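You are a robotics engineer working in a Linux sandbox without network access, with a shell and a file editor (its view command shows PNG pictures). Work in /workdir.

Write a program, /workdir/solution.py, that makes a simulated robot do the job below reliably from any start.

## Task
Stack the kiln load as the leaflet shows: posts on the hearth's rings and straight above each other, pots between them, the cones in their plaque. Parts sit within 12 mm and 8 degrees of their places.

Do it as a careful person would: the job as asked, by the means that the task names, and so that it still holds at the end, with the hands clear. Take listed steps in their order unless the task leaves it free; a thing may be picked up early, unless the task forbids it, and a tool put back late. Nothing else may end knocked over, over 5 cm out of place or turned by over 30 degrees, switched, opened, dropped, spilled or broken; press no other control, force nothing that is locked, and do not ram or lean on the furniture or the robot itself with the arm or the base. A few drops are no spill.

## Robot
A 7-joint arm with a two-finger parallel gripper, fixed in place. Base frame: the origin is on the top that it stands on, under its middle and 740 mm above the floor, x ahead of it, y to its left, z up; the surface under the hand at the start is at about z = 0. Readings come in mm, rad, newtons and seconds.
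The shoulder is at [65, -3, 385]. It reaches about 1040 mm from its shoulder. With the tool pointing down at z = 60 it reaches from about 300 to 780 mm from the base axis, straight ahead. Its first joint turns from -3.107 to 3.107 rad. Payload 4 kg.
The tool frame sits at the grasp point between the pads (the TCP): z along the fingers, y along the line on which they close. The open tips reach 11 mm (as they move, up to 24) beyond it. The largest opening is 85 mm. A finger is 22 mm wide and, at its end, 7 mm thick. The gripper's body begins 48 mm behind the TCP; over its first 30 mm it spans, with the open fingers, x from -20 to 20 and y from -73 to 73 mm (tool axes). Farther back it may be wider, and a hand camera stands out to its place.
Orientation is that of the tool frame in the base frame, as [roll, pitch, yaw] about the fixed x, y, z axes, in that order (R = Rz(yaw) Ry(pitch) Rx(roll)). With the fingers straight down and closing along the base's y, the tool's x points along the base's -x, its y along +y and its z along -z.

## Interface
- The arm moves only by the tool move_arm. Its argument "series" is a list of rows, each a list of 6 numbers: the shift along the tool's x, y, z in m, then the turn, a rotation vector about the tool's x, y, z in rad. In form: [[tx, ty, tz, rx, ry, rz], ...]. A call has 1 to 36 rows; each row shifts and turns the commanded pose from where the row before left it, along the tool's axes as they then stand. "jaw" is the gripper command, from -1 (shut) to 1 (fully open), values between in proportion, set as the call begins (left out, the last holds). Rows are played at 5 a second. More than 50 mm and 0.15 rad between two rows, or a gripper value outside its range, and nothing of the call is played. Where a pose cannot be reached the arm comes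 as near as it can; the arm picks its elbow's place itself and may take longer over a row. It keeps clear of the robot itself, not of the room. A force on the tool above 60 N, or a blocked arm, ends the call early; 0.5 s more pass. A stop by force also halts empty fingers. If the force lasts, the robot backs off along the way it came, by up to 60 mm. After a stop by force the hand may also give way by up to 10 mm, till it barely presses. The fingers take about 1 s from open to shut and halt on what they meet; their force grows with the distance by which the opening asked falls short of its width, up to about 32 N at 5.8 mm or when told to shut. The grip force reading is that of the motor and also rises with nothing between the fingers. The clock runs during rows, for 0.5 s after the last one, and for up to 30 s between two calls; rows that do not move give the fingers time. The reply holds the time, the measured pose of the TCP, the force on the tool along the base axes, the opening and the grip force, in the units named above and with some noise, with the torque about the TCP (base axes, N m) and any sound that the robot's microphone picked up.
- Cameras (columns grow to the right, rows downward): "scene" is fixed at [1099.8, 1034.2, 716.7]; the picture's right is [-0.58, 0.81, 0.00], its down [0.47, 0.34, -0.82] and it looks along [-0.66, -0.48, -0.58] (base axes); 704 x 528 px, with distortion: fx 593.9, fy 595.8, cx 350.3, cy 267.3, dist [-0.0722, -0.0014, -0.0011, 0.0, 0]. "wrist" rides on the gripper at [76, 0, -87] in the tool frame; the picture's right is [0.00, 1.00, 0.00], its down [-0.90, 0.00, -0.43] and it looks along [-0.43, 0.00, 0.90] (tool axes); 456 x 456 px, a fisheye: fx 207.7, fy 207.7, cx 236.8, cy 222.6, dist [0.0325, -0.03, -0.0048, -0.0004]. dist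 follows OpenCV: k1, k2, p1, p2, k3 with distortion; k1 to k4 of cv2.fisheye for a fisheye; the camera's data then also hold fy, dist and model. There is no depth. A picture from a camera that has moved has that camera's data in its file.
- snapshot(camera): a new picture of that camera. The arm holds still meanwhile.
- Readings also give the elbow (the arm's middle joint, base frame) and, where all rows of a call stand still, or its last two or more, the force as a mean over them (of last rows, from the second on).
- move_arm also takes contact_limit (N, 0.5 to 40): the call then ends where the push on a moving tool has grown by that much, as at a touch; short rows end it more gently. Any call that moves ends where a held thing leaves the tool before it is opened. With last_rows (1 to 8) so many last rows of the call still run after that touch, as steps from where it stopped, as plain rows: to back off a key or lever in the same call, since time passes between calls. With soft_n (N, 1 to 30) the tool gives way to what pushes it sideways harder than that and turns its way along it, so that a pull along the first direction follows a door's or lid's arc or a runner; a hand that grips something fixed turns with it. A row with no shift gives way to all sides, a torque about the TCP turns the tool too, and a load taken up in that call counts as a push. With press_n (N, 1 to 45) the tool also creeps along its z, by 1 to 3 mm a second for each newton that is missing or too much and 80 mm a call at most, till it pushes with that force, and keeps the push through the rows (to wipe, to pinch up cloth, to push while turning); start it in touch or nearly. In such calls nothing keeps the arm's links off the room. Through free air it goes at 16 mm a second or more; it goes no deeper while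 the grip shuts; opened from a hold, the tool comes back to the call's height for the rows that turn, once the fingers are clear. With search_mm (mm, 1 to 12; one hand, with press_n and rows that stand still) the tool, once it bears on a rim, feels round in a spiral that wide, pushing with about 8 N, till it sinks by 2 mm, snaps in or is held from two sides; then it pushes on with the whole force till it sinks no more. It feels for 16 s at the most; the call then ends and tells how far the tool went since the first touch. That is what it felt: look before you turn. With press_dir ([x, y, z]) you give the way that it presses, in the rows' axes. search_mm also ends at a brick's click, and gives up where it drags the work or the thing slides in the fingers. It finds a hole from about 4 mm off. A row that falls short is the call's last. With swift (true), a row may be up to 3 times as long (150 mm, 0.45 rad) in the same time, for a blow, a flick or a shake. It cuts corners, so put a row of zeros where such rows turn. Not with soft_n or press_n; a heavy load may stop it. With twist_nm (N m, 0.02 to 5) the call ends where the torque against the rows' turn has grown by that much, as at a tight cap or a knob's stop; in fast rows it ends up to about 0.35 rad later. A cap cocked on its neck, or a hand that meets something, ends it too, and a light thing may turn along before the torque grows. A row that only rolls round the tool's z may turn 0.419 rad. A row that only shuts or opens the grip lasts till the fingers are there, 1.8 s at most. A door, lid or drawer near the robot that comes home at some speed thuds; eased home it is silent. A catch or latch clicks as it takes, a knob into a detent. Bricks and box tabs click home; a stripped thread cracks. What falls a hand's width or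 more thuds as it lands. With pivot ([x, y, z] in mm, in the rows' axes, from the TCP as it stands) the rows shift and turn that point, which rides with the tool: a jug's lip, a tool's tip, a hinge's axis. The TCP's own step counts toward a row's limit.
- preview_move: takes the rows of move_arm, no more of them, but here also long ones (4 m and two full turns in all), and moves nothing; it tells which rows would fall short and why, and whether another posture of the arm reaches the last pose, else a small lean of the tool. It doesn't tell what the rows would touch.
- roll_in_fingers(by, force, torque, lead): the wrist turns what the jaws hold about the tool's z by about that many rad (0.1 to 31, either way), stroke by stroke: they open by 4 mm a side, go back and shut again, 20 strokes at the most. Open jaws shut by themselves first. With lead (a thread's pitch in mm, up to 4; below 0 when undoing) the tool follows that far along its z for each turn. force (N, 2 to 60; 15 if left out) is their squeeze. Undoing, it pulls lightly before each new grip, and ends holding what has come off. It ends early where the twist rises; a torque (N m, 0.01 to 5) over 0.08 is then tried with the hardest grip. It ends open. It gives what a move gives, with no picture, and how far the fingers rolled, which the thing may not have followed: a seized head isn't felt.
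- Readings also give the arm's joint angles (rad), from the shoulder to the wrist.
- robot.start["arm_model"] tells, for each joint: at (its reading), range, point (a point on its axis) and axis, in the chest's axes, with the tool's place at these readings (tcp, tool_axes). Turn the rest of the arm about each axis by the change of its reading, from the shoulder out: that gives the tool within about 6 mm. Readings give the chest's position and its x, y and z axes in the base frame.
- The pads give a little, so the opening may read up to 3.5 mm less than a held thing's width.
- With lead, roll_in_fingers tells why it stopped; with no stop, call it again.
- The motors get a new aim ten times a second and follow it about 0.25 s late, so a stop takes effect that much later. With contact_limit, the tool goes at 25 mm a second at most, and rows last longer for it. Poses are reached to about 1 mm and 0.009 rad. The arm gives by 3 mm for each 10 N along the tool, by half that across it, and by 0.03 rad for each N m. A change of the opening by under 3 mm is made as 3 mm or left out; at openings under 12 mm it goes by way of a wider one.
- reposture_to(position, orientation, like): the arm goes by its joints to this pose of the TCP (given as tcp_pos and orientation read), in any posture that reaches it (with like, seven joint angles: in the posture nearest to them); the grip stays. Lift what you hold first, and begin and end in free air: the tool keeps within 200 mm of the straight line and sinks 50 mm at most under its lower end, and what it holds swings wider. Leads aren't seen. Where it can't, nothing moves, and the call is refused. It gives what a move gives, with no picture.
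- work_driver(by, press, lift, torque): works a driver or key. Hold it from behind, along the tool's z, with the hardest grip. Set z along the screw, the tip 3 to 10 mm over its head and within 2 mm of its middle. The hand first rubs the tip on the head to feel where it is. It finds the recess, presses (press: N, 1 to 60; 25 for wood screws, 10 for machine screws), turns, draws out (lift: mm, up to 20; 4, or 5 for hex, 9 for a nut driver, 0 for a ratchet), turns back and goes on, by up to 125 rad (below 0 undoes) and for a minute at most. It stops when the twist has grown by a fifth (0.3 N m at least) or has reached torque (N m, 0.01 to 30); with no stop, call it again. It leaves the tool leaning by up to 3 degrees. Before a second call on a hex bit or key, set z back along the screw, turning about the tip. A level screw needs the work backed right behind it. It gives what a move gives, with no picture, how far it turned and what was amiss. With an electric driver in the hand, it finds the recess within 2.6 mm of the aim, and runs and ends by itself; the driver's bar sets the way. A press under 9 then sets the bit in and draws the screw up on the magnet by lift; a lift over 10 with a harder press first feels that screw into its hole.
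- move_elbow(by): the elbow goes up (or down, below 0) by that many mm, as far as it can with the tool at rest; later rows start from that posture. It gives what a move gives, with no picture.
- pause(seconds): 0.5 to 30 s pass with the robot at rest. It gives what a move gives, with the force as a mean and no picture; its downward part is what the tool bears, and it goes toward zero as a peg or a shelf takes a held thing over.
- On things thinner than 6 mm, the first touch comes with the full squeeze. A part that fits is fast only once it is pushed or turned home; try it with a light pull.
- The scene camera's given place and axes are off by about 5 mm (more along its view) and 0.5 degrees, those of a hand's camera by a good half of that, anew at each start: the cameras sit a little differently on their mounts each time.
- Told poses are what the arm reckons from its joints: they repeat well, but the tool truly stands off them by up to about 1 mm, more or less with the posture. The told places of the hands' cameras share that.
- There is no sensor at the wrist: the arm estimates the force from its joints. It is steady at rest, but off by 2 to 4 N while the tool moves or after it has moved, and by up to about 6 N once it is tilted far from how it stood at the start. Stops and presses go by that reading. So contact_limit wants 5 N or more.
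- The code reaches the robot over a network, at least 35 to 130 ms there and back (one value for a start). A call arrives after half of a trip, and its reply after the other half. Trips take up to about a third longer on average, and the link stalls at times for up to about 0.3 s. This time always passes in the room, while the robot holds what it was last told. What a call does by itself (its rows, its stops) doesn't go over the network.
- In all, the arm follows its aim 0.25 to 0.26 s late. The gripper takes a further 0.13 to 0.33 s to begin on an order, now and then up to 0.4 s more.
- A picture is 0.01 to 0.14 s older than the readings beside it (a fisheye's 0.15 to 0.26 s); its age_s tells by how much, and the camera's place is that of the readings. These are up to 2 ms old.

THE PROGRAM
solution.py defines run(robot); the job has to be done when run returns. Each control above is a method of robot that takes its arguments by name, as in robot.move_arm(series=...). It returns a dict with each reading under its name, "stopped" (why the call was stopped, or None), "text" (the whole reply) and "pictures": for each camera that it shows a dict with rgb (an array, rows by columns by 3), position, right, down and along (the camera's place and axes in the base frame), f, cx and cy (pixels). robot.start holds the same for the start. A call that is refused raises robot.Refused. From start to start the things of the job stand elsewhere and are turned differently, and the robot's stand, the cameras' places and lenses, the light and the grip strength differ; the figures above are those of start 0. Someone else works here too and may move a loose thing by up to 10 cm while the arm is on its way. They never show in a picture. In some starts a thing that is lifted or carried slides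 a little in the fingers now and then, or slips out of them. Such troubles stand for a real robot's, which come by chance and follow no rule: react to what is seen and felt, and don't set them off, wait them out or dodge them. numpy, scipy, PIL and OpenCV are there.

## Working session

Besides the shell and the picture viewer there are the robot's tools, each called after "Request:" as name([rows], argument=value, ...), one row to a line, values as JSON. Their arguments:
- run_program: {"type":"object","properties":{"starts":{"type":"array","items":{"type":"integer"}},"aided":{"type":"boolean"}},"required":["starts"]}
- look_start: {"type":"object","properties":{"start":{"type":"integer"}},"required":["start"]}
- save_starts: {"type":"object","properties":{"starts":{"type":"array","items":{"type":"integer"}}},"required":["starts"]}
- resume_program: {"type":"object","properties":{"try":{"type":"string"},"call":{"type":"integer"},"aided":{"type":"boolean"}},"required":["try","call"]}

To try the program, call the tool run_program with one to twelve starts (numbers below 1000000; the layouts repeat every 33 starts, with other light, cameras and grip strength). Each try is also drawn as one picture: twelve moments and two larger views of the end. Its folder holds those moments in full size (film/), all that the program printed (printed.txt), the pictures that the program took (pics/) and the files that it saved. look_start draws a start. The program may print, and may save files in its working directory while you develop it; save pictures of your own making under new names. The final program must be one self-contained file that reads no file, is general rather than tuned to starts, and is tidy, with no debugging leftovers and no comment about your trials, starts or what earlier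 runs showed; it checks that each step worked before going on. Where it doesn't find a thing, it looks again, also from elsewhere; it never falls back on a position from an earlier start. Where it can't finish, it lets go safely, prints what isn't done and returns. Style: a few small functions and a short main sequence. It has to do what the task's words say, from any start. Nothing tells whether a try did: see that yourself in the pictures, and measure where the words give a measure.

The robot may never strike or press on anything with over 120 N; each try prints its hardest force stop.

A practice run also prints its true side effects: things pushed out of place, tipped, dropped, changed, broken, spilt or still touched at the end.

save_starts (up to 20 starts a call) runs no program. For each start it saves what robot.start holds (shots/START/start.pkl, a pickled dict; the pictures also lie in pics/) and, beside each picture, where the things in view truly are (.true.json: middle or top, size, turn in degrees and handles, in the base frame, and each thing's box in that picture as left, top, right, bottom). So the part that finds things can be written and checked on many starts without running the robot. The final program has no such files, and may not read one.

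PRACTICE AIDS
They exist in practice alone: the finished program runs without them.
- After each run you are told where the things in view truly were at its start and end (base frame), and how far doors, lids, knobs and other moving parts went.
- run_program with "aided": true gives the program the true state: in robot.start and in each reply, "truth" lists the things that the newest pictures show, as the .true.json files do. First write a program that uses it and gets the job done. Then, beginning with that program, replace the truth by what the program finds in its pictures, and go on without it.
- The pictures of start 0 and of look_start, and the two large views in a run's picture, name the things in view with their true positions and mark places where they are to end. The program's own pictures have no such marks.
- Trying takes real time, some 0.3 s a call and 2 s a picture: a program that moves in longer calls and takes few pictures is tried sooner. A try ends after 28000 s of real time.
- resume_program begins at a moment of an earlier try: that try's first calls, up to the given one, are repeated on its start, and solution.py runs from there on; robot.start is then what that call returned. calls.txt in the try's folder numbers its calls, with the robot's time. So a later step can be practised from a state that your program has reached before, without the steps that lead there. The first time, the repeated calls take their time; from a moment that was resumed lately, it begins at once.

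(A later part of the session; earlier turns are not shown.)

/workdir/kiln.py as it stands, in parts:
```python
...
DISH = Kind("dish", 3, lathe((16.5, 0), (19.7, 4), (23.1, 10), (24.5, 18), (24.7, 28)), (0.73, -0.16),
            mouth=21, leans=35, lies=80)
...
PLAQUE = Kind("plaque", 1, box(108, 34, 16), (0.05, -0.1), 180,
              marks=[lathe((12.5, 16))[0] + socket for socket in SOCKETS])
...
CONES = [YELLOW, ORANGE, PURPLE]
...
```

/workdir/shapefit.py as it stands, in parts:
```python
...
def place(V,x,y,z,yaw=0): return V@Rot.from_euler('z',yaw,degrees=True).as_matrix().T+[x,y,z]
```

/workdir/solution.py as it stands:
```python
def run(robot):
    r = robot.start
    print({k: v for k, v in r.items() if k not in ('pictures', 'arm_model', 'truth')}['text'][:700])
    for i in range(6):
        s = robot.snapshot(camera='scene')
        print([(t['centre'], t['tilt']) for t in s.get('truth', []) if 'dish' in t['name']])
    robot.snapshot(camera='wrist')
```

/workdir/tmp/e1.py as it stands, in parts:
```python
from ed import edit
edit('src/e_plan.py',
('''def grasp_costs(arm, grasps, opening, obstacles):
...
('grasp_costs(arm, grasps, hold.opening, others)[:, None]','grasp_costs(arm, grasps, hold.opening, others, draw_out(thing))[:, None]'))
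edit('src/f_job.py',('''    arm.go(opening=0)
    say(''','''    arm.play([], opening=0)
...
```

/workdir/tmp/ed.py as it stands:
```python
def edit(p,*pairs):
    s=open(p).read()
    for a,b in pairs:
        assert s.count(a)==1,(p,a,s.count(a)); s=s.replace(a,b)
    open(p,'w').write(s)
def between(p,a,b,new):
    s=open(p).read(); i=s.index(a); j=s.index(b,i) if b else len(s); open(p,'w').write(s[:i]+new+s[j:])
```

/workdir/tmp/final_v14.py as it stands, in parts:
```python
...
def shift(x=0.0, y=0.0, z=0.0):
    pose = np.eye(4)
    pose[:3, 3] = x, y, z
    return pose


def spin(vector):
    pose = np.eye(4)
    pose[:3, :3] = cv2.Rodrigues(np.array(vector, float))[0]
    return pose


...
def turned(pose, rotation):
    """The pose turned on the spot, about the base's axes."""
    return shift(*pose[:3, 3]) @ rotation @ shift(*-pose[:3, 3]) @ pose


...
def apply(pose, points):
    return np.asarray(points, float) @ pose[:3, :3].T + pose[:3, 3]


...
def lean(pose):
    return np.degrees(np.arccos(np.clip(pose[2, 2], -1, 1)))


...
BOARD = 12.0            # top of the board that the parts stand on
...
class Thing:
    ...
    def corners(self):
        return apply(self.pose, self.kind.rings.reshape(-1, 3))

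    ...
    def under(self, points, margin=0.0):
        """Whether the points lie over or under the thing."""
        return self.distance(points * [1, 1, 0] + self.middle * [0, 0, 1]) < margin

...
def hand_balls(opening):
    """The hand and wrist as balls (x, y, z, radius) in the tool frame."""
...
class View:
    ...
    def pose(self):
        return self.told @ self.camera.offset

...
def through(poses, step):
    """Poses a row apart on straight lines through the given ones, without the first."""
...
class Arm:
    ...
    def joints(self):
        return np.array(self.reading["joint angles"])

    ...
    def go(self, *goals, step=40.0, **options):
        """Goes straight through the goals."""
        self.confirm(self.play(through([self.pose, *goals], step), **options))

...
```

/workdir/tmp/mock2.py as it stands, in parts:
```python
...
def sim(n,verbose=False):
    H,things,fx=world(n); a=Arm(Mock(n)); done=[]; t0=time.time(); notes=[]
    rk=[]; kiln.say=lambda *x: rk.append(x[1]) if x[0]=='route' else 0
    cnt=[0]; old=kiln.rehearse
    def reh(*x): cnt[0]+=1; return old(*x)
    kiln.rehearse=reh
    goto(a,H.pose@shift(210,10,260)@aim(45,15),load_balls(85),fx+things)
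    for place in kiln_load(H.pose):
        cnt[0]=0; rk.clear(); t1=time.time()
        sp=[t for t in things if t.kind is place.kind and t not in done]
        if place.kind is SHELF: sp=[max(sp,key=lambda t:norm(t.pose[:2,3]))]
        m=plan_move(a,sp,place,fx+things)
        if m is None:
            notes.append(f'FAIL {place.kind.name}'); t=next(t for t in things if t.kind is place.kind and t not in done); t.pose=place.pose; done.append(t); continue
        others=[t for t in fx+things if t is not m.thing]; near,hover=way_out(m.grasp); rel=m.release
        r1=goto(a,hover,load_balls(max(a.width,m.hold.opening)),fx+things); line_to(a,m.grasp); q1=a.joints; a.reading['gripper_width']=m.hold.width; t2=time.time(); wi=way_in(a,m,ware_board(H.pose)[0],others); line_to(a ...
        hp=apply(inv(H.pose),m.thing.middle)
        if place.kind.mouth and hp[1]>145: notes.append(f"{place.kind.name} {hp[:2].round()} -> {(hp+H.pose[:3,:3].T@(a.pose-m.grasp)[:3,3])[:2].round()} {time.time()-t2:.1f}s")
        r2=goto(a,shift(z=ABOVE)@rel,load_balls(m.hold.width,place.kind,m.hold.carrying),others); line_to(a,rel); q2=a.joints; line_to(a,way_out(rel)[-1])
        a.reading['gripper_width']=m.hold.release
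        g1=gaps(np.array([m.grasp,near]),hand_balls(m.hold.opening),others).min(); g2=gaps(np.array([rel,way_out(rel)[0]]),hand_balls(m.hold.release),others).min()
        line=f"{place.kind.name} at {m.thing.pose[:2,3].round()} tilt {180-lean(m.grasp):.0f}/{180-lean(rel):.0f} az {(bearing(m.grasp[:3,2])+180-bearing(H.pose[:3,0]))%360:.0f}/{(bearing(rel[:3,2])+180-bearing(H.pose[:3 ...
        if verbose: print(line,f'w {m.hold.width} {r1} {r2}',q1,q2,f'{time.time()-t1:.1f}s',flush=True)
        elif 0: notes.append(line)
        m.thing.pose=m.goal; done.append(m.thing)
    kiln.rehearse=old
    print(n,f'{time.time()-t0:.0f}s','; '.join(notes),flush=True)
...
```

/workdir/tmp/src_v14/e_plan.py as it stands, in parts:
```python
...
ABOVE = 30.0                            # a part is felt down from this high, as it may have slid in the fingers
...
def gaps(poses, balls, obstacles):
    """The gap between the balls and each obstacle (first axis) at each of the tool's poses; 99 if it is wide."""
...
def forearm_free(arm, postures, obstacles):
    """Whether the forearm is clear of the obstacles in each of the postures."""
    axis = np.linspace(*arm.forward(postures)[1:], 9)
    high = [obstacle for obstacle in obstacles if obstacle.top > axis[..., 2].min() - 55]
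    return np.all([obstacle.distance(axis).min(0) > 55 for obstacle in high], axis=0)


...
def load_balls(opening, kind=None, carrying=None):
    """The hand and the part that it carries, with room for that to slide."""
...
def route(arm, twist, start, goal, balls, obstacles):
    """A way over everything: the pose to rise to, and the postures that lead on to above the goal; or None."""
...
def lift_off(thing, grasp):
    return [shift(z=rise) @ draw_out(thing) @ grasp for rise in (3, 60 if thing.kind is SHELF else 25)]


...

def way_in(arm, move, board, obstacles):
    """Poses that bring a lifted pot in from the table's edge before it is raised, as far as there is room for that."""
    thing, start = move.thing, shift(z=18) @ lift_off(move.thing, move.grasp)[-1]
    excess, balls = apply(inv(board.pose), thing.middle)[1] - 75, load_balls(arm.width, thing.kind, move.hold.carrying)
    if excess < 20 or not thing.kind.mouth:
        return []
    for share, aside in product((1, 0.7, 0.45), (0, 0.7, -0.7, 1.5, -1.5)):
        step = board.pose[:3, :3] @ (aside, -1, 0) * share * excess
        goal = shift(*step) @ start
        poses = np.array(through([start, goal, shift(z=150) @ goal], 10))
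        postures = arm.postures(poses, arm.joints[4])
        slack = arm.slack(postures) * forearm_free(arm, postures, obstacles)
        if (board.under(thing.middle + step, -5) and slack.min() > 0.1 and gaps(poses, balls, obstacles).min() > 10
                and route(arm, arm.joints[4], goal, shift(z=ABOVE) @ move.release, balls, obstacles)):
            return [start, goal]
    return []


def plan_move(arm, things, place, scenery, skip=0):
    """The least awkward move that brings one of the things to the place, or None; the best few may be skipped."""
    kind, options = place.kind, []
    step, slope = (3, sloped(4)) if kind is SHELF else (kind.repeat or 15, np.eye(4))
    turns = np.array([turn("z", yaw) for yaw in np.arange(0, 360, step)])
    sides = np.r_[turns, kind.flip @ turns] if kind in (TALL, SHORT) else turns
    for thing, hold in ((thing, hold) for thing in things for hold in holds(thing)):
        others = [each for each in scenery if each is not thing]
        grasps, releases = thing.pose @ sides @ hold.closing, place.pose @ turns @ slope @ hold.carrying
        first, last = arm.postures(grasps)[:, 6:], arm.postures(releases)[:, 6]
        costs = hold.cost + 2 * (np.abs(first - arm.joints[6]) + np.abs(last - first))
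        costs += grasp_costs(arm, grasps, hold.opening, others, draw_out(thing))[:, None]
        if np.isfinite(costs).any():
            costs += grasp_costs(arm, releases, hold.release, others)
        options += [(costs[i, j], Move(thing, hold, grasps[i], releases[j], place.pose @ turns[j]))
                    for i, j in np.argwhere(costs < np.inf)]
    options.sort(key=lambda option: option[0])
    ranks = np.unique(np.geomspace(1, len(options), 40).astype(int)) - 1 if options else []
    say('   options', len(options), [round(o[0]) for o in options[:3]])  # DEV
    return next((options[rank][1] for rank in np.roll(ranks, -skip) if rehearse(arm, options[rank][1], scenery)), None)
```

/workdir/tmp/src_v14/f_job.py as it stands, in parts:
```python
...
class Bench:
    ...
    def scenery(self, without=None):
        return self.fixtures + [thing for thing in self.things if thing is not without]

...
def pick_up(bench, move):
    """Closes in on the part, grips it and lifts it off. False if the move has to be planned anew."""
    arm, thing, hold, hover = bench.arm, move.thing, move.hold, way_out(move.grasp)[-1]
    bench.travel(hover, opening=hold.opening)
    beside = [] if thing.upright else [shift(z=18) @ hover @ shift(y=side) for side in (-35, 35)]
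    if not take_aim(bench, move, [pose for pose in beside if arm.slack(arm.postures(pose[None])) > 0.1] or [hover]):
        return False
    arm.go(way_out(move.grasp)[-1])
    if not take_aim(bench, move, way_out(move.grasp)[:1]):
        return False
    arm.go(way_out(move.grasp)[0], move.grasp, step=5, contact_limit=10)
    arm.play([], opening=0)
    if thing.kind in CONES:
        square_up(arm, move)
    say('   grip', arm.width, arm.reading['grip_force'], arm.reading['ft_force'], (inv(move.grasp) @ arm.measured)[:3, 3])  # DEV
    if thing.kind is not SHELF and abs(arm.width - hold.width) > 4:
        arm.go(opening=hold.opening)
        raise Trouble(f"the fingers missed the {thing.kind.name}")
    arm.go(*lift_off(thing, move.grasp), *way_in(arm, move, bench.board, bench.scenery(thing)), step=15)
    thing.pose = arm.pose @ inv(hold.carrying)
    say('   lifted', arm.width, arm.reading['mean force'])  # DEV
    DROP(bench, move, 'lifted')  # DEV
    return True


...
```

```bash
cd /workdir && cp tmp/final_v14.py solution.py && python - <<'E'
from ed import edit,between
between('src/e_plan.py','def way_in(','def plan_move(','''def way_in(arm, move, board, obstacles):
    """Poses that bring a pot in from the table's edge, level and just off the board, as far as there is room."""
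    thing, excess = move.thing, apply(inv(board.pose), move.thing.middle)[1] - 75
    if excess < 20 or not thing.kind.mouth:
        return []
    pot = Thing(thing.kind, turned(thing.pose, spin(np.cross(thing.pose[:3, 2], (0, 0, not thing.fallen)))))
    start = shift(z=BOARD + 15 - pot.corners[:, 2].min()) @ pot.pose @ inv(thing.pose) @ move.grasp
    balls = load_balls(arm.width, thing.kind, move.hold.carrying)
    for share, aside in product((1, 0.7, 0.45), (0, 0.7, -0.7, 1.5, -1.5)):
        step = board.pose[:3, :3] @ (aside, -1, 0) * share * excess
        goal = shift(*step) @ start
        poses = np.array(through([start, goal, shift(z=150) @ goal], 10))
        postures = arm.postures(poses, arm.joints[4])
        slack = arm.slack(postures) * forearm_free(arm, postures, obstacles)
        if (board.under(pot.middle + step, -5) and slack.min() > 0.1 and gaps(poses, balls, obstacles).min() > 4
                and route(arm, arm.joints[4], goal, shift(z=ABOVE) @ move.release, balls, obstacles)):
            return [shift(z=3) @ move.grasp, start, goal]
    return []


''')
edit('src/f_job.py',('arm.go(*lift_off(thing, move.grasp), *way_in(arm, move, bench.board, bench.scenery(thing)), step=15)','arm.go(*(way_in(arm, move, bench.board, bench.scenery(thing)) or lift_off(thing, move.grasp)), step=15)'))
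edit('tmp/mock2.py',('''notes.append(f"{place.kind.name} {hp[:2].round()} -> {(hp+H.pose[:3,:3].T@(a.pose-m.grasp)[:3,3])[:2].round()} {time.time()-t2:.1f}s")''',
'''notes.append(f"{place.kind.name} {hp[:2].round()} L{lean(m.thing.pose):.0f} -> {apply(inv(H.pose),(Q:=Thing(place.kind,a.pose@inv(m.grasp)@m.thing.pose)).middle)[:2].round()} L{lean(Q.pose):.0f}"+(f" T{180-lean(m.grasp):.0f}/{180-lean(a.pose):.0f} g{gaps(np.array(through([m.grasp]+wi[:2],3)),hand_balls(m.hold.width),others).min():.0f}" if wi and lean(m.thing.pose)>6 else ""))'''))
E
cp solution.py tmp/keep.py; ./build.sh; cp tmp/keep.py solution.py
export OMP_NUM_THREADS=1 PYTHONPATH=$PYTHONPATH:/workdir
(timeout 560 python tmp/mock2.py 0 2 3 4 5 6 7 8 9 10 11 12 13 14 15 16 17 > tmp/m1.txt 2>&1 &) ; timeout 560 python tmp/mock2.py 18 19 20 21 22 23 24 25 26 27 28 29 30 31 32 34 > tmp/m2.txt 2>&1; sleep 25; cat tmp/m1.txt tmp/m2.txt | sed -E 's/; vase \[[^]]*\] L0 -> \[[ 0-9.-]* 125\.\] L0//g; s/ L0//g'
```

```text
0 13s dish [-368.  201.] -> [-368.  201.]
2 14s dish [-33. 189.] -> [-78. 125.]; dish [-318.  228.] L33 -> [-318.  228.] L33
3 20s dish [-68. 190.] -> [-68. 144.]
4 12s dish [-72. 187.] -> [-72. 144.]
5 13s vase [ 81. 193.] -> [183. 125.]
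6 12s dish [ 24. 193.] -> [126. 125.]
7 13s vase [122. 187.] -> [165. 125.]
8 12s dish [-48. 181.] -> [-87. 125.]
9 13s dish [-60. 196.] -> [-60. 146.]
10 14s dish [-19. 189.] -> [-50. 144.]
11 12s dish [-261.  210.] -> [-261.  210.]
12 12s dish [-61. 185.] -> [-61. 143.]; dish [-266.  204.] -> [-266.  204.]
13 14s vase [206. 183.] -> [206. 125.]
14 15s vase [234. 168.] -> [234. 125.]
15 14s dish [-391.  191.] -> [-391.  191.]
16 12s dish [-329.  209.] -> [-329.  209.]
17 13s dish [-259.  205.] -> [-259.  205.]
18 12s dish [-376.  229.] L30 -> [-376.  229.] L30
19 15s dish [-342.  213.] -> [-342.  213.]
20 14s dish [-312.  206.] -> [-257.  170.]
21 17s dish [-349.  192.] -> [-349.  192.]
22 14s dish [-36. 196.] -> [ 70. 125.]; dish [-120.  229.] L30 -> [-120.  229.] L30
23 12s dish [ -2. 184.] -> [-31. 143.]
24 12s dish [-52. 198.] -> [-52. 147.]; dish [-324.  228.] L31 -> [-324.  228.] L31
25 12s dish [-310.  227.] L38 -> [-310.  227.] L38
26 12s vase [220. 190.] -> [220. 125.]
27 13s dish [ 22. 175.] -> [ 97. 125.]
28 14s dish [-288.  198.] -> [-288.  198.]
29 13s vase [246. 213.] -> [246. 125.]
30 12s dish [-57. 200.] -> [-57. 148.]
31 14s dish [ -3. 175.] -> [ 72. 125.]
32 13s dish [-46. 228.] L32 -> [-46. 228.] L32
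34 13s dish [-35. 195.] -> [ 70. 125.]; dish [-323.  226.] L38 -> [-323.  226.] L38
```

```bash
cd /workdir && cat > tmp/wi.py <<'E'
import sys; sys.argv=sys.argv
sys.path.insert(0,'tmp')
import mock2
from mock2 import *
old=mock2.way_in
def dbg(arm,move,board,obstacles):
    thing=move.thing; excess=apply(inv(board.pose), move.thing.middle)[1] - 75
    r=old(arm,move,board,obstacles)
    if thing.kind is DISH and excess>20 and not r:
        pot = Thing(thing.kind, turned(thing.pose, spin(np.cross(thing.pose[:3, 2], (0, 0, not thing.fallen)))))
        start = shift(z=BOARD + 15 - pot.corners[:, 2].min()) @ pot.pose @ inv(thing.pose) @ move.grasp
        balls = load_balls(arm.width, thing.kind, move.hold.carrying)
        print('dish',apply(inv(board.pose),thing.middle).round(),round(lean(thing.pose)),round(lean(pot.pose)),'tilt',round(180-lean(move.grasp)),round(180-lean(start)),[(o.kind.name[:3],apply(inv(board.pose),o.middle)[:2].round().tolist()) for o in obstacles if o.kind in CONES+[PLAQUE]])
        for share, aside in product((1, 0.45), (0, 1.5, -1.5)):
            step = board.pose[:3, :3] @ (aside, -1, 0) * share * excess; goal = shift(*step) @ start
            poses = np.array(through([start, goal, shift(z=150) @ goal], 10)); postures = arm.postures(poses, arm.joints[4])
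            g=gaps(poses,balls,obstacles).min(1)
            print('   ',share,aside,round(arm.slack(postures).min(),2),[(obstacles[i].kind.name[:4],round(g[i],1)) for i in np.argsort(g)[:2]])
        raise SystemExit
    return r
mock2.way_in=dbg
for n in (32,25,11):
    try: sim(n)
    except SystemExit: pass
E
OMP_NUM_THREADS=1 PYTHONPATH=$PYTHONPATH:/workdir python tmp/wi.py | sed 's/np.float64//g'
```

```text
dish [-46. 178.  20.] 32 2 tilt 13 43 [('yel', [-385.0, 90.0]), ('ora', [-275.0, 90.0]), ('pur', [-332.0, 90.0]), ('pla', [-164.0, 116.0])]
    1 0 0.25 [('shor', (-39.7)), ('shel', (-24.8))]
    1 1.5 0.38 [('shor', (-33.7)), ('tall', (-28.6))]
    1 -1.5 0.09 [('plaq', (-11.0)), ('shor', (3.1))]
    0.45 0 0.41 [('shel', (-24.8)), ('shor', (-14.3))]
    0.45 1.5 0.37 [('shel', (-24.8)), ('dish', (-23.0))]
    0.45 -1.5 0.42 [('plaq', (-10.7)), ('shor', (3.1))]
dish [-310.  177.   21.] 38 3 tilt 21 43 [('yel', [-397.0, 91.0]), ('ora', [-276.0, 90.0]), ('pur', [-328.0, 92.0]), ('pla', [-158.0, 115.0])]
    1 0 0.04 [('purp', (-20.2)), ('oran', (-8.4))]
    1 1.5 0.43 [('plaq', (-11.0)), ('shel', (-9.0))]
    1 -1.5 0.28 [('yell', (-19.6)), ('purp', (2.5))]
    0.45 0 0.26 [('purp', (-6.2)), ('oran', (4.8))]
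    0.45 1.5 0.43 [('oran', (-6.9)), ('plaq', (0.4))]
    0.45 -1.5 0.26 [('yell', (-5.3)), ('purp', (1.8))]
dish [-261.  160.   26.] 0 0 tilt 45 45 [('yel', [-386.0, 90.0]), ('ora', [-276.0, 90.0]), ('pur', [-332.0, 88.0]), ('pla', [-154.0, 134.0])]
    1 0 0.57 [('oran', (-19.9)), ('fixt', (5.0))]
    1 1.5 0.44 [('shel', (-12.4)), ('plaq', (-11.0))]
    1 -1.5 0.46 [('yell', (-19.9)), ('purp', (-19.6))]
    0.45 0 0.67 [('oran', (-7.1)), ('fixt', (5.0))]
    0.45 1.5 0.55 [('plaq', (-11.0)), ('fixt', (5.0))]
    0.45 -1.5 0.64 [('oran', (-8.2)), ('purp', (-6.5))]
```

```bash
cd /workdir && md5sum solution.py tmp/final_v14.py && wc -l solution.py && diff -r src tmp/src_v14 | head -120; ls runs | tail -5
```

```text
6114f770f93b94c44eab4494a386e8ce  solution.py
6114f770f93b94c44eab4494a386e8ce  tmp/final_v14.py
1241 solution.py
diff -r src/e_plan.py tmp/src_v14/e_plan.py
163,164c163,165
<     """Poses that bring a pot in from the table's edge, level and just off the board, as far as there is room."""
<     thing, excess = move.thing, apply(inv(board.pose), move.thing.middle)[1] - 75
---
>     """Poses that bring a lifted pot in from the table's edge before it is raised, as far as there is room for that."""
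>     thing, start = move.thing, shift(z=18) @ lift_off(move.thing, move.grasp)[-1]
>     excess, balls = apply(inv(board.pose), thing.middle)[1] - 75, load_balls(arm.width, thing.kind, move.hold.carrying)
167,169d167
<     pot = Thing(thing.kind, turned(thing.pose, spin(np.cross(thing.pose[:3, 2], (0, 0, not thing.fallen)))))
<     start = shift(z=BOARD + 15 - pot.corners[:, 2].min()) @ pot.pose @ inv(thing.pose) @ move.grasp
<     balls = load_balls(arm.width, thing.kind, move.hold.carrying)
176c174
<         if (board.under(pot.middle + step, -5) and slack.min() > 0.1 and gaps(poses, balls, obstacles).min() > 4
---
>         if (board.under(thing.middle + step, -5) and slack.min() > 0.1 and gaps(poses, balls, obstacles).min() > 10
178c176
<             return [shift(z=3) @ move.grasp, start, goal]
---
>             return [start, goal]
diff -r src/f_job.py tmp/src_v14/f_job.py
287c287
<     arm.go(*(way_in(arm, move, bench.board, bench.scenery(thing)) or lift_off(thing, move.grasp)), step=15)
---
>     arm.go(*lift_off(thing, move.grasp), *way_in(arm, move, bench.board, bench.scenery(thing)), step=15)
041_start2101
041_start2102
041_start2103
041_start2104
042_start2104
```

```bash
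cd /workdir && sed -n 1,420p solution.py
```

```text
"""Stacks the kiln load as the leaflet shows. Lengths are in mm; poses are 4 x 4 matrices in the base frame."""
from contextlib import suppress
from copy import copy
from dataclasses import dataclass
from itertools import product

import cv2
import numpy as np
from numpy.linalg import inv, norm
from scipy.spatial.transform import Rotation


# ---------------------------------------------------------------- poses

def shift(x=0.0, y=0.0, z=0.0):
    pose = np.eye(4)
    pose[:3, 3] = x, y, z
    return pose


def spin(vector):
    pose = np.eye(4)
    pose[:3, :3] = cv2.Rodrigues(np.array(vector, float))[0]
    return pose


def turn(axis, degrees):
    return spin(np.eye(3)["xyz".index(axis)] * np.radians(degrees))


def turned(pose, rotation):
    """The pose turned on the spot, about the base's axes."""
    return shift(*pose[:3, 3]) @ rotation @ shift(*-pose[:3, 3]) @ pose


def ring_of_shifts(radius):
    return [shift(*apply(turn("z", yaw), (radius, 0, 0))) for yaw in range(0, 360, 60)]


def rotvec(pose):
    return Rotation.from_matrix(pose[:3, :3]).as_rotvec()


def apply(pose, points):
    return np.asarray(points, float) @ pose[:3, :3].T + pose[:3, 3]


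def unit(vectors):
    return vectors / (norm(vectors, axis=-1, keepdims=True) + 1e-12)


def aim(heading, tilt=0.0, roll=0.0):
    """The tool pointing down, its fingers tipped by tilt toward the heading, where its camera is."""
    return turn("z", heading) @ turn("y", -tilt) @ turn("x", 180) @ turn("z", roll)


def bearing(vector):
    return np.degrees(np.arctan2(vector[1], vector[0]))


def lean(pose):
    return np.degrees(np.arccos(np.clip(pose[2, 2], -1, 1)))


def apart(a, b):
    """How far two poses differ; a degree counts as 1.5 mm."""
    return max(norm(a[:3, 3] - b[:3, 3]), 1.5 * np.degrees(norm(rotvec(inv(a) @ b))))

# ---------------------------------------------------------------- the parts

BOARD = 12.0            # top of the board that the parts stand on
BOARD_TINT = 0.23, -0.21


def lathe(*profile, sides=32, start=0.0):
    """Rings of corners, from the bottom up, for a profile of (radius, height)."""
    angles = np.radians(start + np.arange(sides) * 360 / sides)
    return np.array([np.c_[r * np.cos(angles), r * np.sin(angles), np.full(sides, z)] for r, z in profile])


def box(length, width, height):
    return lathe((0.5 ** 0.5, 0), (0.5 ** 0.5, 1), sides=4, start=45) * [length, width, height]


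@dataclass(eq=False)
class Kind:
    """A part's shape, with its origin under its middle and its front toward +y."""
    name: str
    count: int
    rings: np.ndarray
    tint: tuple             # log(red / green), log(blue / green)
    repeat: float = 0.0     # the turn after which it looks the same; 0 if it is round
    mouth: float = 0.0      # a pot's inner radius
    marks: tuple = ()       # circles on its top
    leans: float = 0.0      # its tilt when it rests on an edge
    lies: float = 0.0       # its tilt when it has fallen over

    @property
    def height(self):
        return self.rings[-1, 0, 2]

    @property
    def radius(self):
        return norm(self.rings[..., :2], axis=-1).max()

    @property
    def rim(self):
        return lathe((self.mouth, self.height))[0] if self.mouth else self.rings[-1]

    @property
    def flip(self):
        return shift(z=self.height) @ turn("x", 180)

    def fallen(self):
        """A block that looks from above as the part does when it lies with its top toward -y."""
        side = np.c_[self.rings[..., 0].max(1), self.height / 2 - self.rings[:, 0, 2], np.zeros(len(self.rings))]
        edge = np.r_[side, side[::-1] * [-1, 1, 1]]
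        return Kind(self.name, self.count, np.array([edge, edge + [0, 0, -self.rings[..., 1].min()]]), self.tint, 360)


POST_PLACES = [apply(turn("z", angle), (66.5, 0, 0)) for angle in (-90, 30, 150)]
SOCKETS = [(x, 0, 0) for x in (35.7, 0, -35.7)]
CONE_SHAPE = lathe((11.7, 0), (11.7, 16), (3, 60), sides=3, start=90)

HEARTH = Kind("hearth", 1, lathe((103.5, 0), (103.5, 36), sides=6), (0.05, -0.13), 120,
              marks=[lathe((17, 36))[0] + place for place in POST_PLACES])
LEAFLET = Kind("leaflet", 1, box(420, 2, 297), (0.03, -0.06))
TALL = Kind("tall post", 3, lathe((13, 0), (13, 60)), (0.25, -0.38), lies=90)
SHORT = Kind("short post", 3, lathe((13, 0), (13, 40)), (0.09, -0.08), lies=90)
CUP = Kind("cup", 3, lathe((16.7, 0), (19.4, 6), (22.2, 14), (23.8, 24), (24, 35), (23.7, 46)), (-0.18, 0.23),
           mouth=20, leans=30, lies=85)
DISH = Kind("dish", 3, lathe((16.5, 0), (19.7, 4), (23.1, 10), (24.5, 18), (24.7, 28)), (0.73, -0.16),
            mouth=21, leans=35, lies=80)
VASE = Kind("vase", 2, lathe((13.5, 0), (18, 6), (21.7, 14), (22.3, 22), (21.5, 30), (18.2, 38), (13.6, 46),
                             (12.4, 54), (12.7, 62)), (-0.18, -0.2), mouth=9, lies=95)
SHELF = Kind("shelf", 2, lathe((87.5, 0), (87.5, 8), sides=64), (0.19, -0.34), leans=20)
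PLAQUE = Kind("plaque", 1, box(108, 34, 16), (0.05, -0.1), 180,
              marks=[lathe((12.5, 16))[0] + socket for socket in SOCKETS])
YELLOW = Kind("yellow cone", 1, CONE_SHAPE, (0.16, -0.75), 120)
ORANGE = Kind("orange cone", 1, CONE_SHAPE, (0.5, -0.65), 120)
PURPLE = Kind("purple cone", 1, CONE_SHAPE, (0.26, 0.33), 120)
CONES = [YELLOW, ORANGE, PURPLE]
PARTS = [SHELF, CUP, DISH, VASE, *CONES, PLAQUE, TALL, SHORT]


@dataclass(eq=False)
class Thing:
    kind: Kind
    pose: np.ndarray

    @property
    def middle(self):
        return apply(self.pose, (0, 0, self.kind.height / 2))

    @property
    def corners(self):
        return apply(self.pose, self.kind.rings.reshape(-1, 3))

    @property
    def top(self):
        return self.corners[:, 2].max()

    @property
    def upright(self):
        return lean(self.pose) < 6

    @property
    def fallen(self):
        return lean(self.pose) > 60

    @property
    def inverted(self):
        return lean(self.pose) > 135

    def under(self, points, margin=0.0):
        """Whether the points lie over or under the thing."""
        return self.distance(points * [1, 1, 0] + self.middle * [0, 0, 1]) < margin

    def distance(self, points):
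        """How far the points are outside the thing."""
        local, rings, half = apply(inv(self.pose), points), self.kind.rings, self.kind.height / 2
        if rings.shape[1] in (4, 6):
            sides = (rings[0] + np.roll(rings[0], 1, 0))[:, :2] / 2
            across = (local[..., :2] @ unit(sides).T - norm(sides, axis=1)).max(-1)
        else:
            radius = np.interp(local[..., 2], rings[:, 0, 2], norm(rings[:, 0, :2], axis=1))
            across = np.hypot(local[..., 0], local[..., 1]) - radius
        along = np.abs(local[..., 2] - half) - half
        return np.hypot(np.maximum(across, 0), np.maximum(along, 0)) + np.minimum(np.maximum(across, along), 0)


def fixture(rings, pose):
    return Thing(Kind("fixture", 1, rings, (0, 0)), pose)


ROBOT_STAND = [fixture(box(220, 354, 36), shift(13, 40, 65)), fixture(lathe((29, 0), (29, 1200)), shift(-50, 173, 0)),
               fixture(lathe((55, 0), (55, 440)), shift(60, 0, 0))]
TABLE = fixture(box(4000, 4000, 100), shift(z=-100))


def ware_board(hearth):
    """The board that carries the hearth, and its two blocks for the shelves."""
    return [fixture(box(880, 330, BOARD), hearth @ shift(0, 50, -BOARD)),
            *(fixture(box(70, 70, 40), hearth @ shift(x, -20, 0)) for x in (-350, 350))]


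def back_wall(hearth):
    """The wall behind the bench, as far out as its lamp stands."""
    return fixture(box(3000, 100, 1500), hearth @ shift(0, -560, -BOARD))


def kiln_load(hearth):
    """The leaflet's steps: each part at its place."""
    def layer(post, pot, level):
        posts = [(post, x, y, level) for x, y, _ in POST_PLACES]
        pots = [(pot, -0.79 * x, -0.79 * y, level) for x, y, _ in POST_PLACES]
        return posts + pots + [(SHELF, 0, 0, level + post.height)]

    places = layer(TALL, CUP, 36) + layer(SHORT, DISH, 104)
    places += [(VASE, 44.5, -27.5, 152), (VASE, -44.5, -27.5, 152), (PLAQUE, 0, 43, 152)]
    places += [(cone, x, 43, 162) for cone, (x, _, _) in zip(CONES, SOCKETS)]
    return [Thing(kind, hearth @ shift(*place)) for kind, *place in places]


# ---------------------------------------------------------------- the hand

def tip_reach(opening):
    """How far the finger tips stand out beyond the TCP."""
    return np.sqrt(57.2 ** 2 - (opening / 2 - 5.3) ** 2) - 33.1


def hand_balls(opening):
    """The hand and wrist as balls (x, y, z, radius) in the tool frame."""
    y, z = opening / 2, tip_reach(opening)
    corner = (55 + y / 5, -77 - y / 4)
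    rods = [((y + 3.5, z - 3.5), (y + 3.5, z - 34), 7.5, 3.7), ((y + 8, z - 42), (y + 25, z - 51), 6, 7.5),
            ((y + 7.5, z - 44), (13, -77), 13, 6.5), ((y + 25, z - 51), corner, 6, 8), (corner, (30, -86), 6, 10)]
    balls = [(x, side * b, c, radius) for start, end, half, radius in rods for b, c in np.linspace(start, end, 5)
             for x in (-half, 0, half) for side in (1, -1)]
    balls += [(a, b, -73, 15) for a, b in product((-18, 18), (-14, 0, 14))] + [(0, b, -92, 30) for b in (-14, 14)]
    balls += [(0, 0, c, 39) for c in range(-115, -320, -24)]
    balls += [(58, b, -158, 21) for b in (-24, 0, 24)] + [(82, 0, -99, 21), (-48, 0, -102, 22)]
    return np.array(balls)


# ---------------------------------------------------------------- seeing

def sample(image, pixels, border=cv2.BORDER_REPLICATE):
    grid = np.atleast_3d(pixels).astype(np.float32) if pixels.ndim == 3 else pixels[None].astype(np.float32)
    values = cv2.remap(image, grid, None, cv2.INTER_LINEAR, borderMode=border)
    return values if pixels.ndim == 3 else values[0]


def edge_directions(image, noise):
    """Cosine and sine of twice the direction across the edges, fading out where there is only noise."""
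    gx, gy = (cv2.Sobel(image, cv2.CV_32F, *order, scale=1 / 8) for order in ((1, 0), (0, 1)))
    xx, xy, yy = (gx * gx).sum(2), (gx * gy).sum(2), (gy * gy).sum(2)
    return np.dstack([xx - yy, 2 * xy]) / (xx + yy + noise ** 2)[..., None]


class Camera:
    """What is learnt about a camera: how it sits on its mount, and its colour cast."""

    def __init__(self):
        self.offset, self.cast = np.eye(4), np.zeros(2)


class View:
    """One picture, with the hand masked out."""

    def __init__(self, picture, camera, tool=None, opening=0.0):
        self.camera, self.fisheye, self.dist = camera, picture["model"] == "fisheye", picture["dist"]
        self.focal, self.centre = np.array([picture["f"], picture["fy"]]), np.array([picture["cx"], picture["cy"]])
        self.told = shift(*picture["position"])
        self.told[:3, :3] = np.transpose([picture["right"], picture["down"], picture["along"]])
        light = np.log(cv2.GaussianBlur(picture["rgb"].astype(np.float32), (0, 0), 0.7) + 8)
        self.tints = cv2.GaussianBlur(light[..., ::2] - light[..., 1:2], (0, 0), 0.5)
        self.image = np.dstack([light.mean(2), 2 * self.tints])
        self.edges = edge_directions(self.image, 0.025)
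        rows, columns = np.indices(self.image.shape[:2])
        self.glare = np.float32(np.clip((np.median(picture["rgb"], axis=2) - 185) / 30, 0, 1))
        self.blank = np.float32(cv2.erode(picture["rgb"].min(2), np.ones((5, 5))) > 246)
        self.clear = np.ones(rows.shape, np.float32)
        if self.fisheye:
            self.clear[np.hypot(columns - self.centre[0], rows - self.centre[1]) > len(rows) / 2 - 5] = 0
            balls = hand_balls(opening)
            centres = apply(tool, balls[balls[:, 2] > -95, :3])
            sizes = self.focal[0] * balls[balls[:, 2] > -95, 3] / norm(centres - self.pose[:3, 3], axis=1)
            for pixel, size in zip(self.project(centres), sizes):
                cv2.circle(self.clear, [int(v) for v in pixel], int(size + 6), 0, -1)

    @property
    def pose(self):
        return self.told @ self.camera.offset

    def project(self, points):
        local = apply(inv(self.pose), points)
        k, flat = self.dist, local[..., :2]
        if self.fisheye:
            angle = np.minimum(np.arctan2(norm(flat, axis=-1), local[..., 2]), 1.4)[..., None]
            return unit(flat) * angle * np.polyval([*k[::-1], 1], angle ** 2) * self.focal + self.centre
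        flat = np.clip(flat / np.maximum(local[..., 2:], 1), -1, 1)
        square = (flat ** 2).sum(-1, keepdims=True)
        return flat * np.polyval([k[1], k[0], 1], square) * self.focal + self.centre

    def below(self, level, things):
        """The view of what is below the level, with the things masked out where they stand higher."""
        view, highs = copy(self), [thing.corners[thing.corners[:, 2] > level] for thing in things if thing.top > level]
        view.clear = self.clear.copy()
        for corners in highs:
            cv2.fillConvexPoly(view.clear, cv2.convexHull(np.int32(self.project(corners).round())), 0)
        return view

    def shows(self, pixels):
        return sample(self.clear, pixels, cv2.BORDER_CONSTANT) > 0.99

    def likeness(self, kind, pixels):
        """How well the colour at these pixels suits the kind, from 0 to 1. Glare suits every kind a little."""
        miss = sample(self.tints, pixels) - self.camera.cast - kind.tint
        along = miss @ unit(np.array(kind.tint))
        spread = 0.08 + 0.4 * norm(kind.tint)
        off = (along / spread) ** 2 + ((miss ** 2).sum(-1) - along ** 2) / (0.45 * spread) ** 2
        return np.maximum(np.exp(-off / 2), 0.4 * sample(self.glare, pixels))


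def outline(thing, view):
    """Points and tangents along a thing's silhouette, its near end's edge and its marks, where the view shows them."""
    rings, eye = thing.kind.rings, apply(inv(thing.pose), view.pose[:3, 3])
    corners = rings.reshape(-1, 3)
    axes = np.linalg.svd([corners.mean(0) - eye])[2]
    rays = (corners - eye) @ axes.T
    hull = cv2.convexHull((rays[:, 1:] / rays[:, :1]).astype(np.float32) * 1000, returnPoints=False).ravel()
    keep = np.abs(hull // rings.shape[1] - np.roll(hull, 1) // rings.shape[1]) <= 1
    loops = [thing.kind.rim, *thing.kind.marks] if eye[2] > thing.kind.height else [rings[0]] * int(eye[2] < 0)
    starts = np.vstack([corners[hull][keep], *loops])
    ways = np.vstack([corners[np.roll(hull, 1)][keep], *(np.roll(loop, 1, 0) for loop in loops)]) - starts
    pixels = view.project(apply(thing.pose, [starts, starts + ways]))
    ends = np.cumsum(norm(pixels[1] - pixels[0], axis=1) + 1e-6)
    count = int(np.clip(ends[-1] / 2, 8, 160))
    index, part = np.divmod(np.interp((np.arange(count) + 0.5) / count * ends[-1], [0, *ends], range(len(ends) + 1)), 1)
    index = index.astype(int)
    points = apply(thing.pose, starts[index] + ways[index] * part[:, None])
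    pixels = view.project(points)
    normals = unit(view.project(points + unit(ways[index]) @ thing.pose[:3, :3].T) - pixels)[:, ::-1] * [1, -1]
    shown = view.shows(pixels) & (sample(view.blank, pixels) < 0.5)
    return points[shown], pixels[shown], normals[shown], shown.mean()


def edge_misses(thing, view, reach):
    """For each outline point: how many pixels the nearest edge is off, and how that changes with the point."""
    points, pixels, normals, _ = outline(thing, view)
    if len(points) < 4:
        return np.zeros((0, 3)), np.zeros((0, 3)), np.zeros(0)
    steps = np.arange(-reach - 0.75, reach + 0.8, 0.25)
    profile = sample(view.image, pixels[:, None] + normals[:, None] * steps[:, None])
    slope = norm(profile[:, 6:] - profile[:, :-6], axis=2)
    left, mid, right = slope[:, :-2], slope[:, 1:-1], slope[:, 2:]
    peaks = np.sqrt(mid) * (mid >= left) * (mid >= right) * (mid > 0.03) * np.exp(-(steps[4:-4] / reach) ** 2)
    rows, best = np.arange(len(points)), peaks.argmax(1)
    a, b, c = left[rows, best], mid[rows, best], right[rows, best]
    misses = steps[4:-4][best] + 0.125 * (a - c) / np.minimum(a - 2 * b + c, -1e-9)
    slopes = ((view.project(points + np.eye(3)[:, None] * 0.1) - pixels) * normals).sum(2).T / 0.1
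    found = peaks.max(1) > 0
    return points[found], slopes[found], misses[found]


def adjust(things, views, freedom, frame=None, camera_freedom=np.zeros(6), reaches=(6, 5, 4, 3, 2, 2, 1.5)):
    """Fits the things' outlines to the edges in the views.

    freedom tells how far each may shift (mm) and turn (rad) along the axes of the frame, by default
    the base's axes at its middle. With camera_freedom the camera's place on its mount is fitted too."""
    scales = np.r_[camera_freedom, np.tile(freedom, len(things))]
    total = np.zeros(len(scales))
    for reach in reaches:
        frames = [shift(*thing.middle) if frame is None else frame for thing in things]
        matrix, vector = np.eye(len(scales)), -total
        for (i, thing), view in product(enumerate(things, 1), views):
            points, slopes, misses = edge_misses(thing, view, reach)
            rows = np.zeros((len(points), len(scales)))
            for column, about, sign in ((0, view.pose, -1), (6 * i, frames[i - 1], 1)):
                moments = np.cross(points - about[:3, 3], slopes)
                rows[:, column:column + 6] = sign * np.c_[slopes @ about[:3, :3], moments @ about[:3, :3]]
            weighted = (rows * scales).T / (1 + (3 * misses / reach) ** 2)
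            matrix += weighted @ (rows * scales)
            vector += weighted @ misses
        step = np.linalg.solve(matrix, vector)
        total += step
        moves = [shift(*part[:3]) @ spin(part[3:]) for part in (step * scales).reshape(-1, 6)]
        views[0].camera.offset = views[0].camera.offset @ moves[0]
        for thing, about, move in zip(things, frames, moves[1:]):
            thing.pose = about @ move @ inv(about) @ thing.pose


def match(thing, views):
    """How well the views bear a thing out: by its edges, by its colour, and how much of it they show."""
    sums = np.zeros(3)
    for view in views:
        _, pixels, normals, share = outline(thing, view)
        if share > 0.3:
            x, y = normals.T
            edges = (sample(view.edges, pixels) * np.c_[x * x - y * y, 2 * x * y]).sum(1)
            inner = view.project(thing.middle) * 0.4 + pixels * 0.6
            sums += share * np.array([edges.mean(), view.likeness(thing.kind, inner).mean(), 1])
    return (*sums[:2] / max(sums[2], 1e-6), sums[2])


def likely_places(kind, views, area, level, count):
    """Upright poses at which the views, seen from above, show the edge of the kind's top and its colour."""
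    cell = 2.0 if kind.radius < 40 else 4.0
    low, high = np.array(area[0]), np.array(area[1])
    grid = low + np.dstack(np.meshgrid(*(np.arange(0, span, cell) for span in high - low)))
    yaws = np.arange(0, kind.repeat or 1, 400 / kind.radius)
    scores, weights = np.zeros((len(yaws), *grid.shape[:2])), 0.3
    for view in views:
        top, body = (view.project(np.dstack([grid, np.full(grid.shape[:2], level + part * kind.height)]))
                     for part in (1, 0.4))
        shown = view.shows(top).astype(np.float32)
        edges = edge_directions(sample(view.image, top), 0.025) * shown[..., None]
        likeness, size = view.likeness(kind, body).astype(np.float32) * view.shows(body), 0.5 * kind.radius / cell
        blobs = cv2.GaussianBlur(likeness, (0, 0), min(size, 5)) - cv2.GaussianBlur(likeness, (0, 0), 2.2 * size)
```

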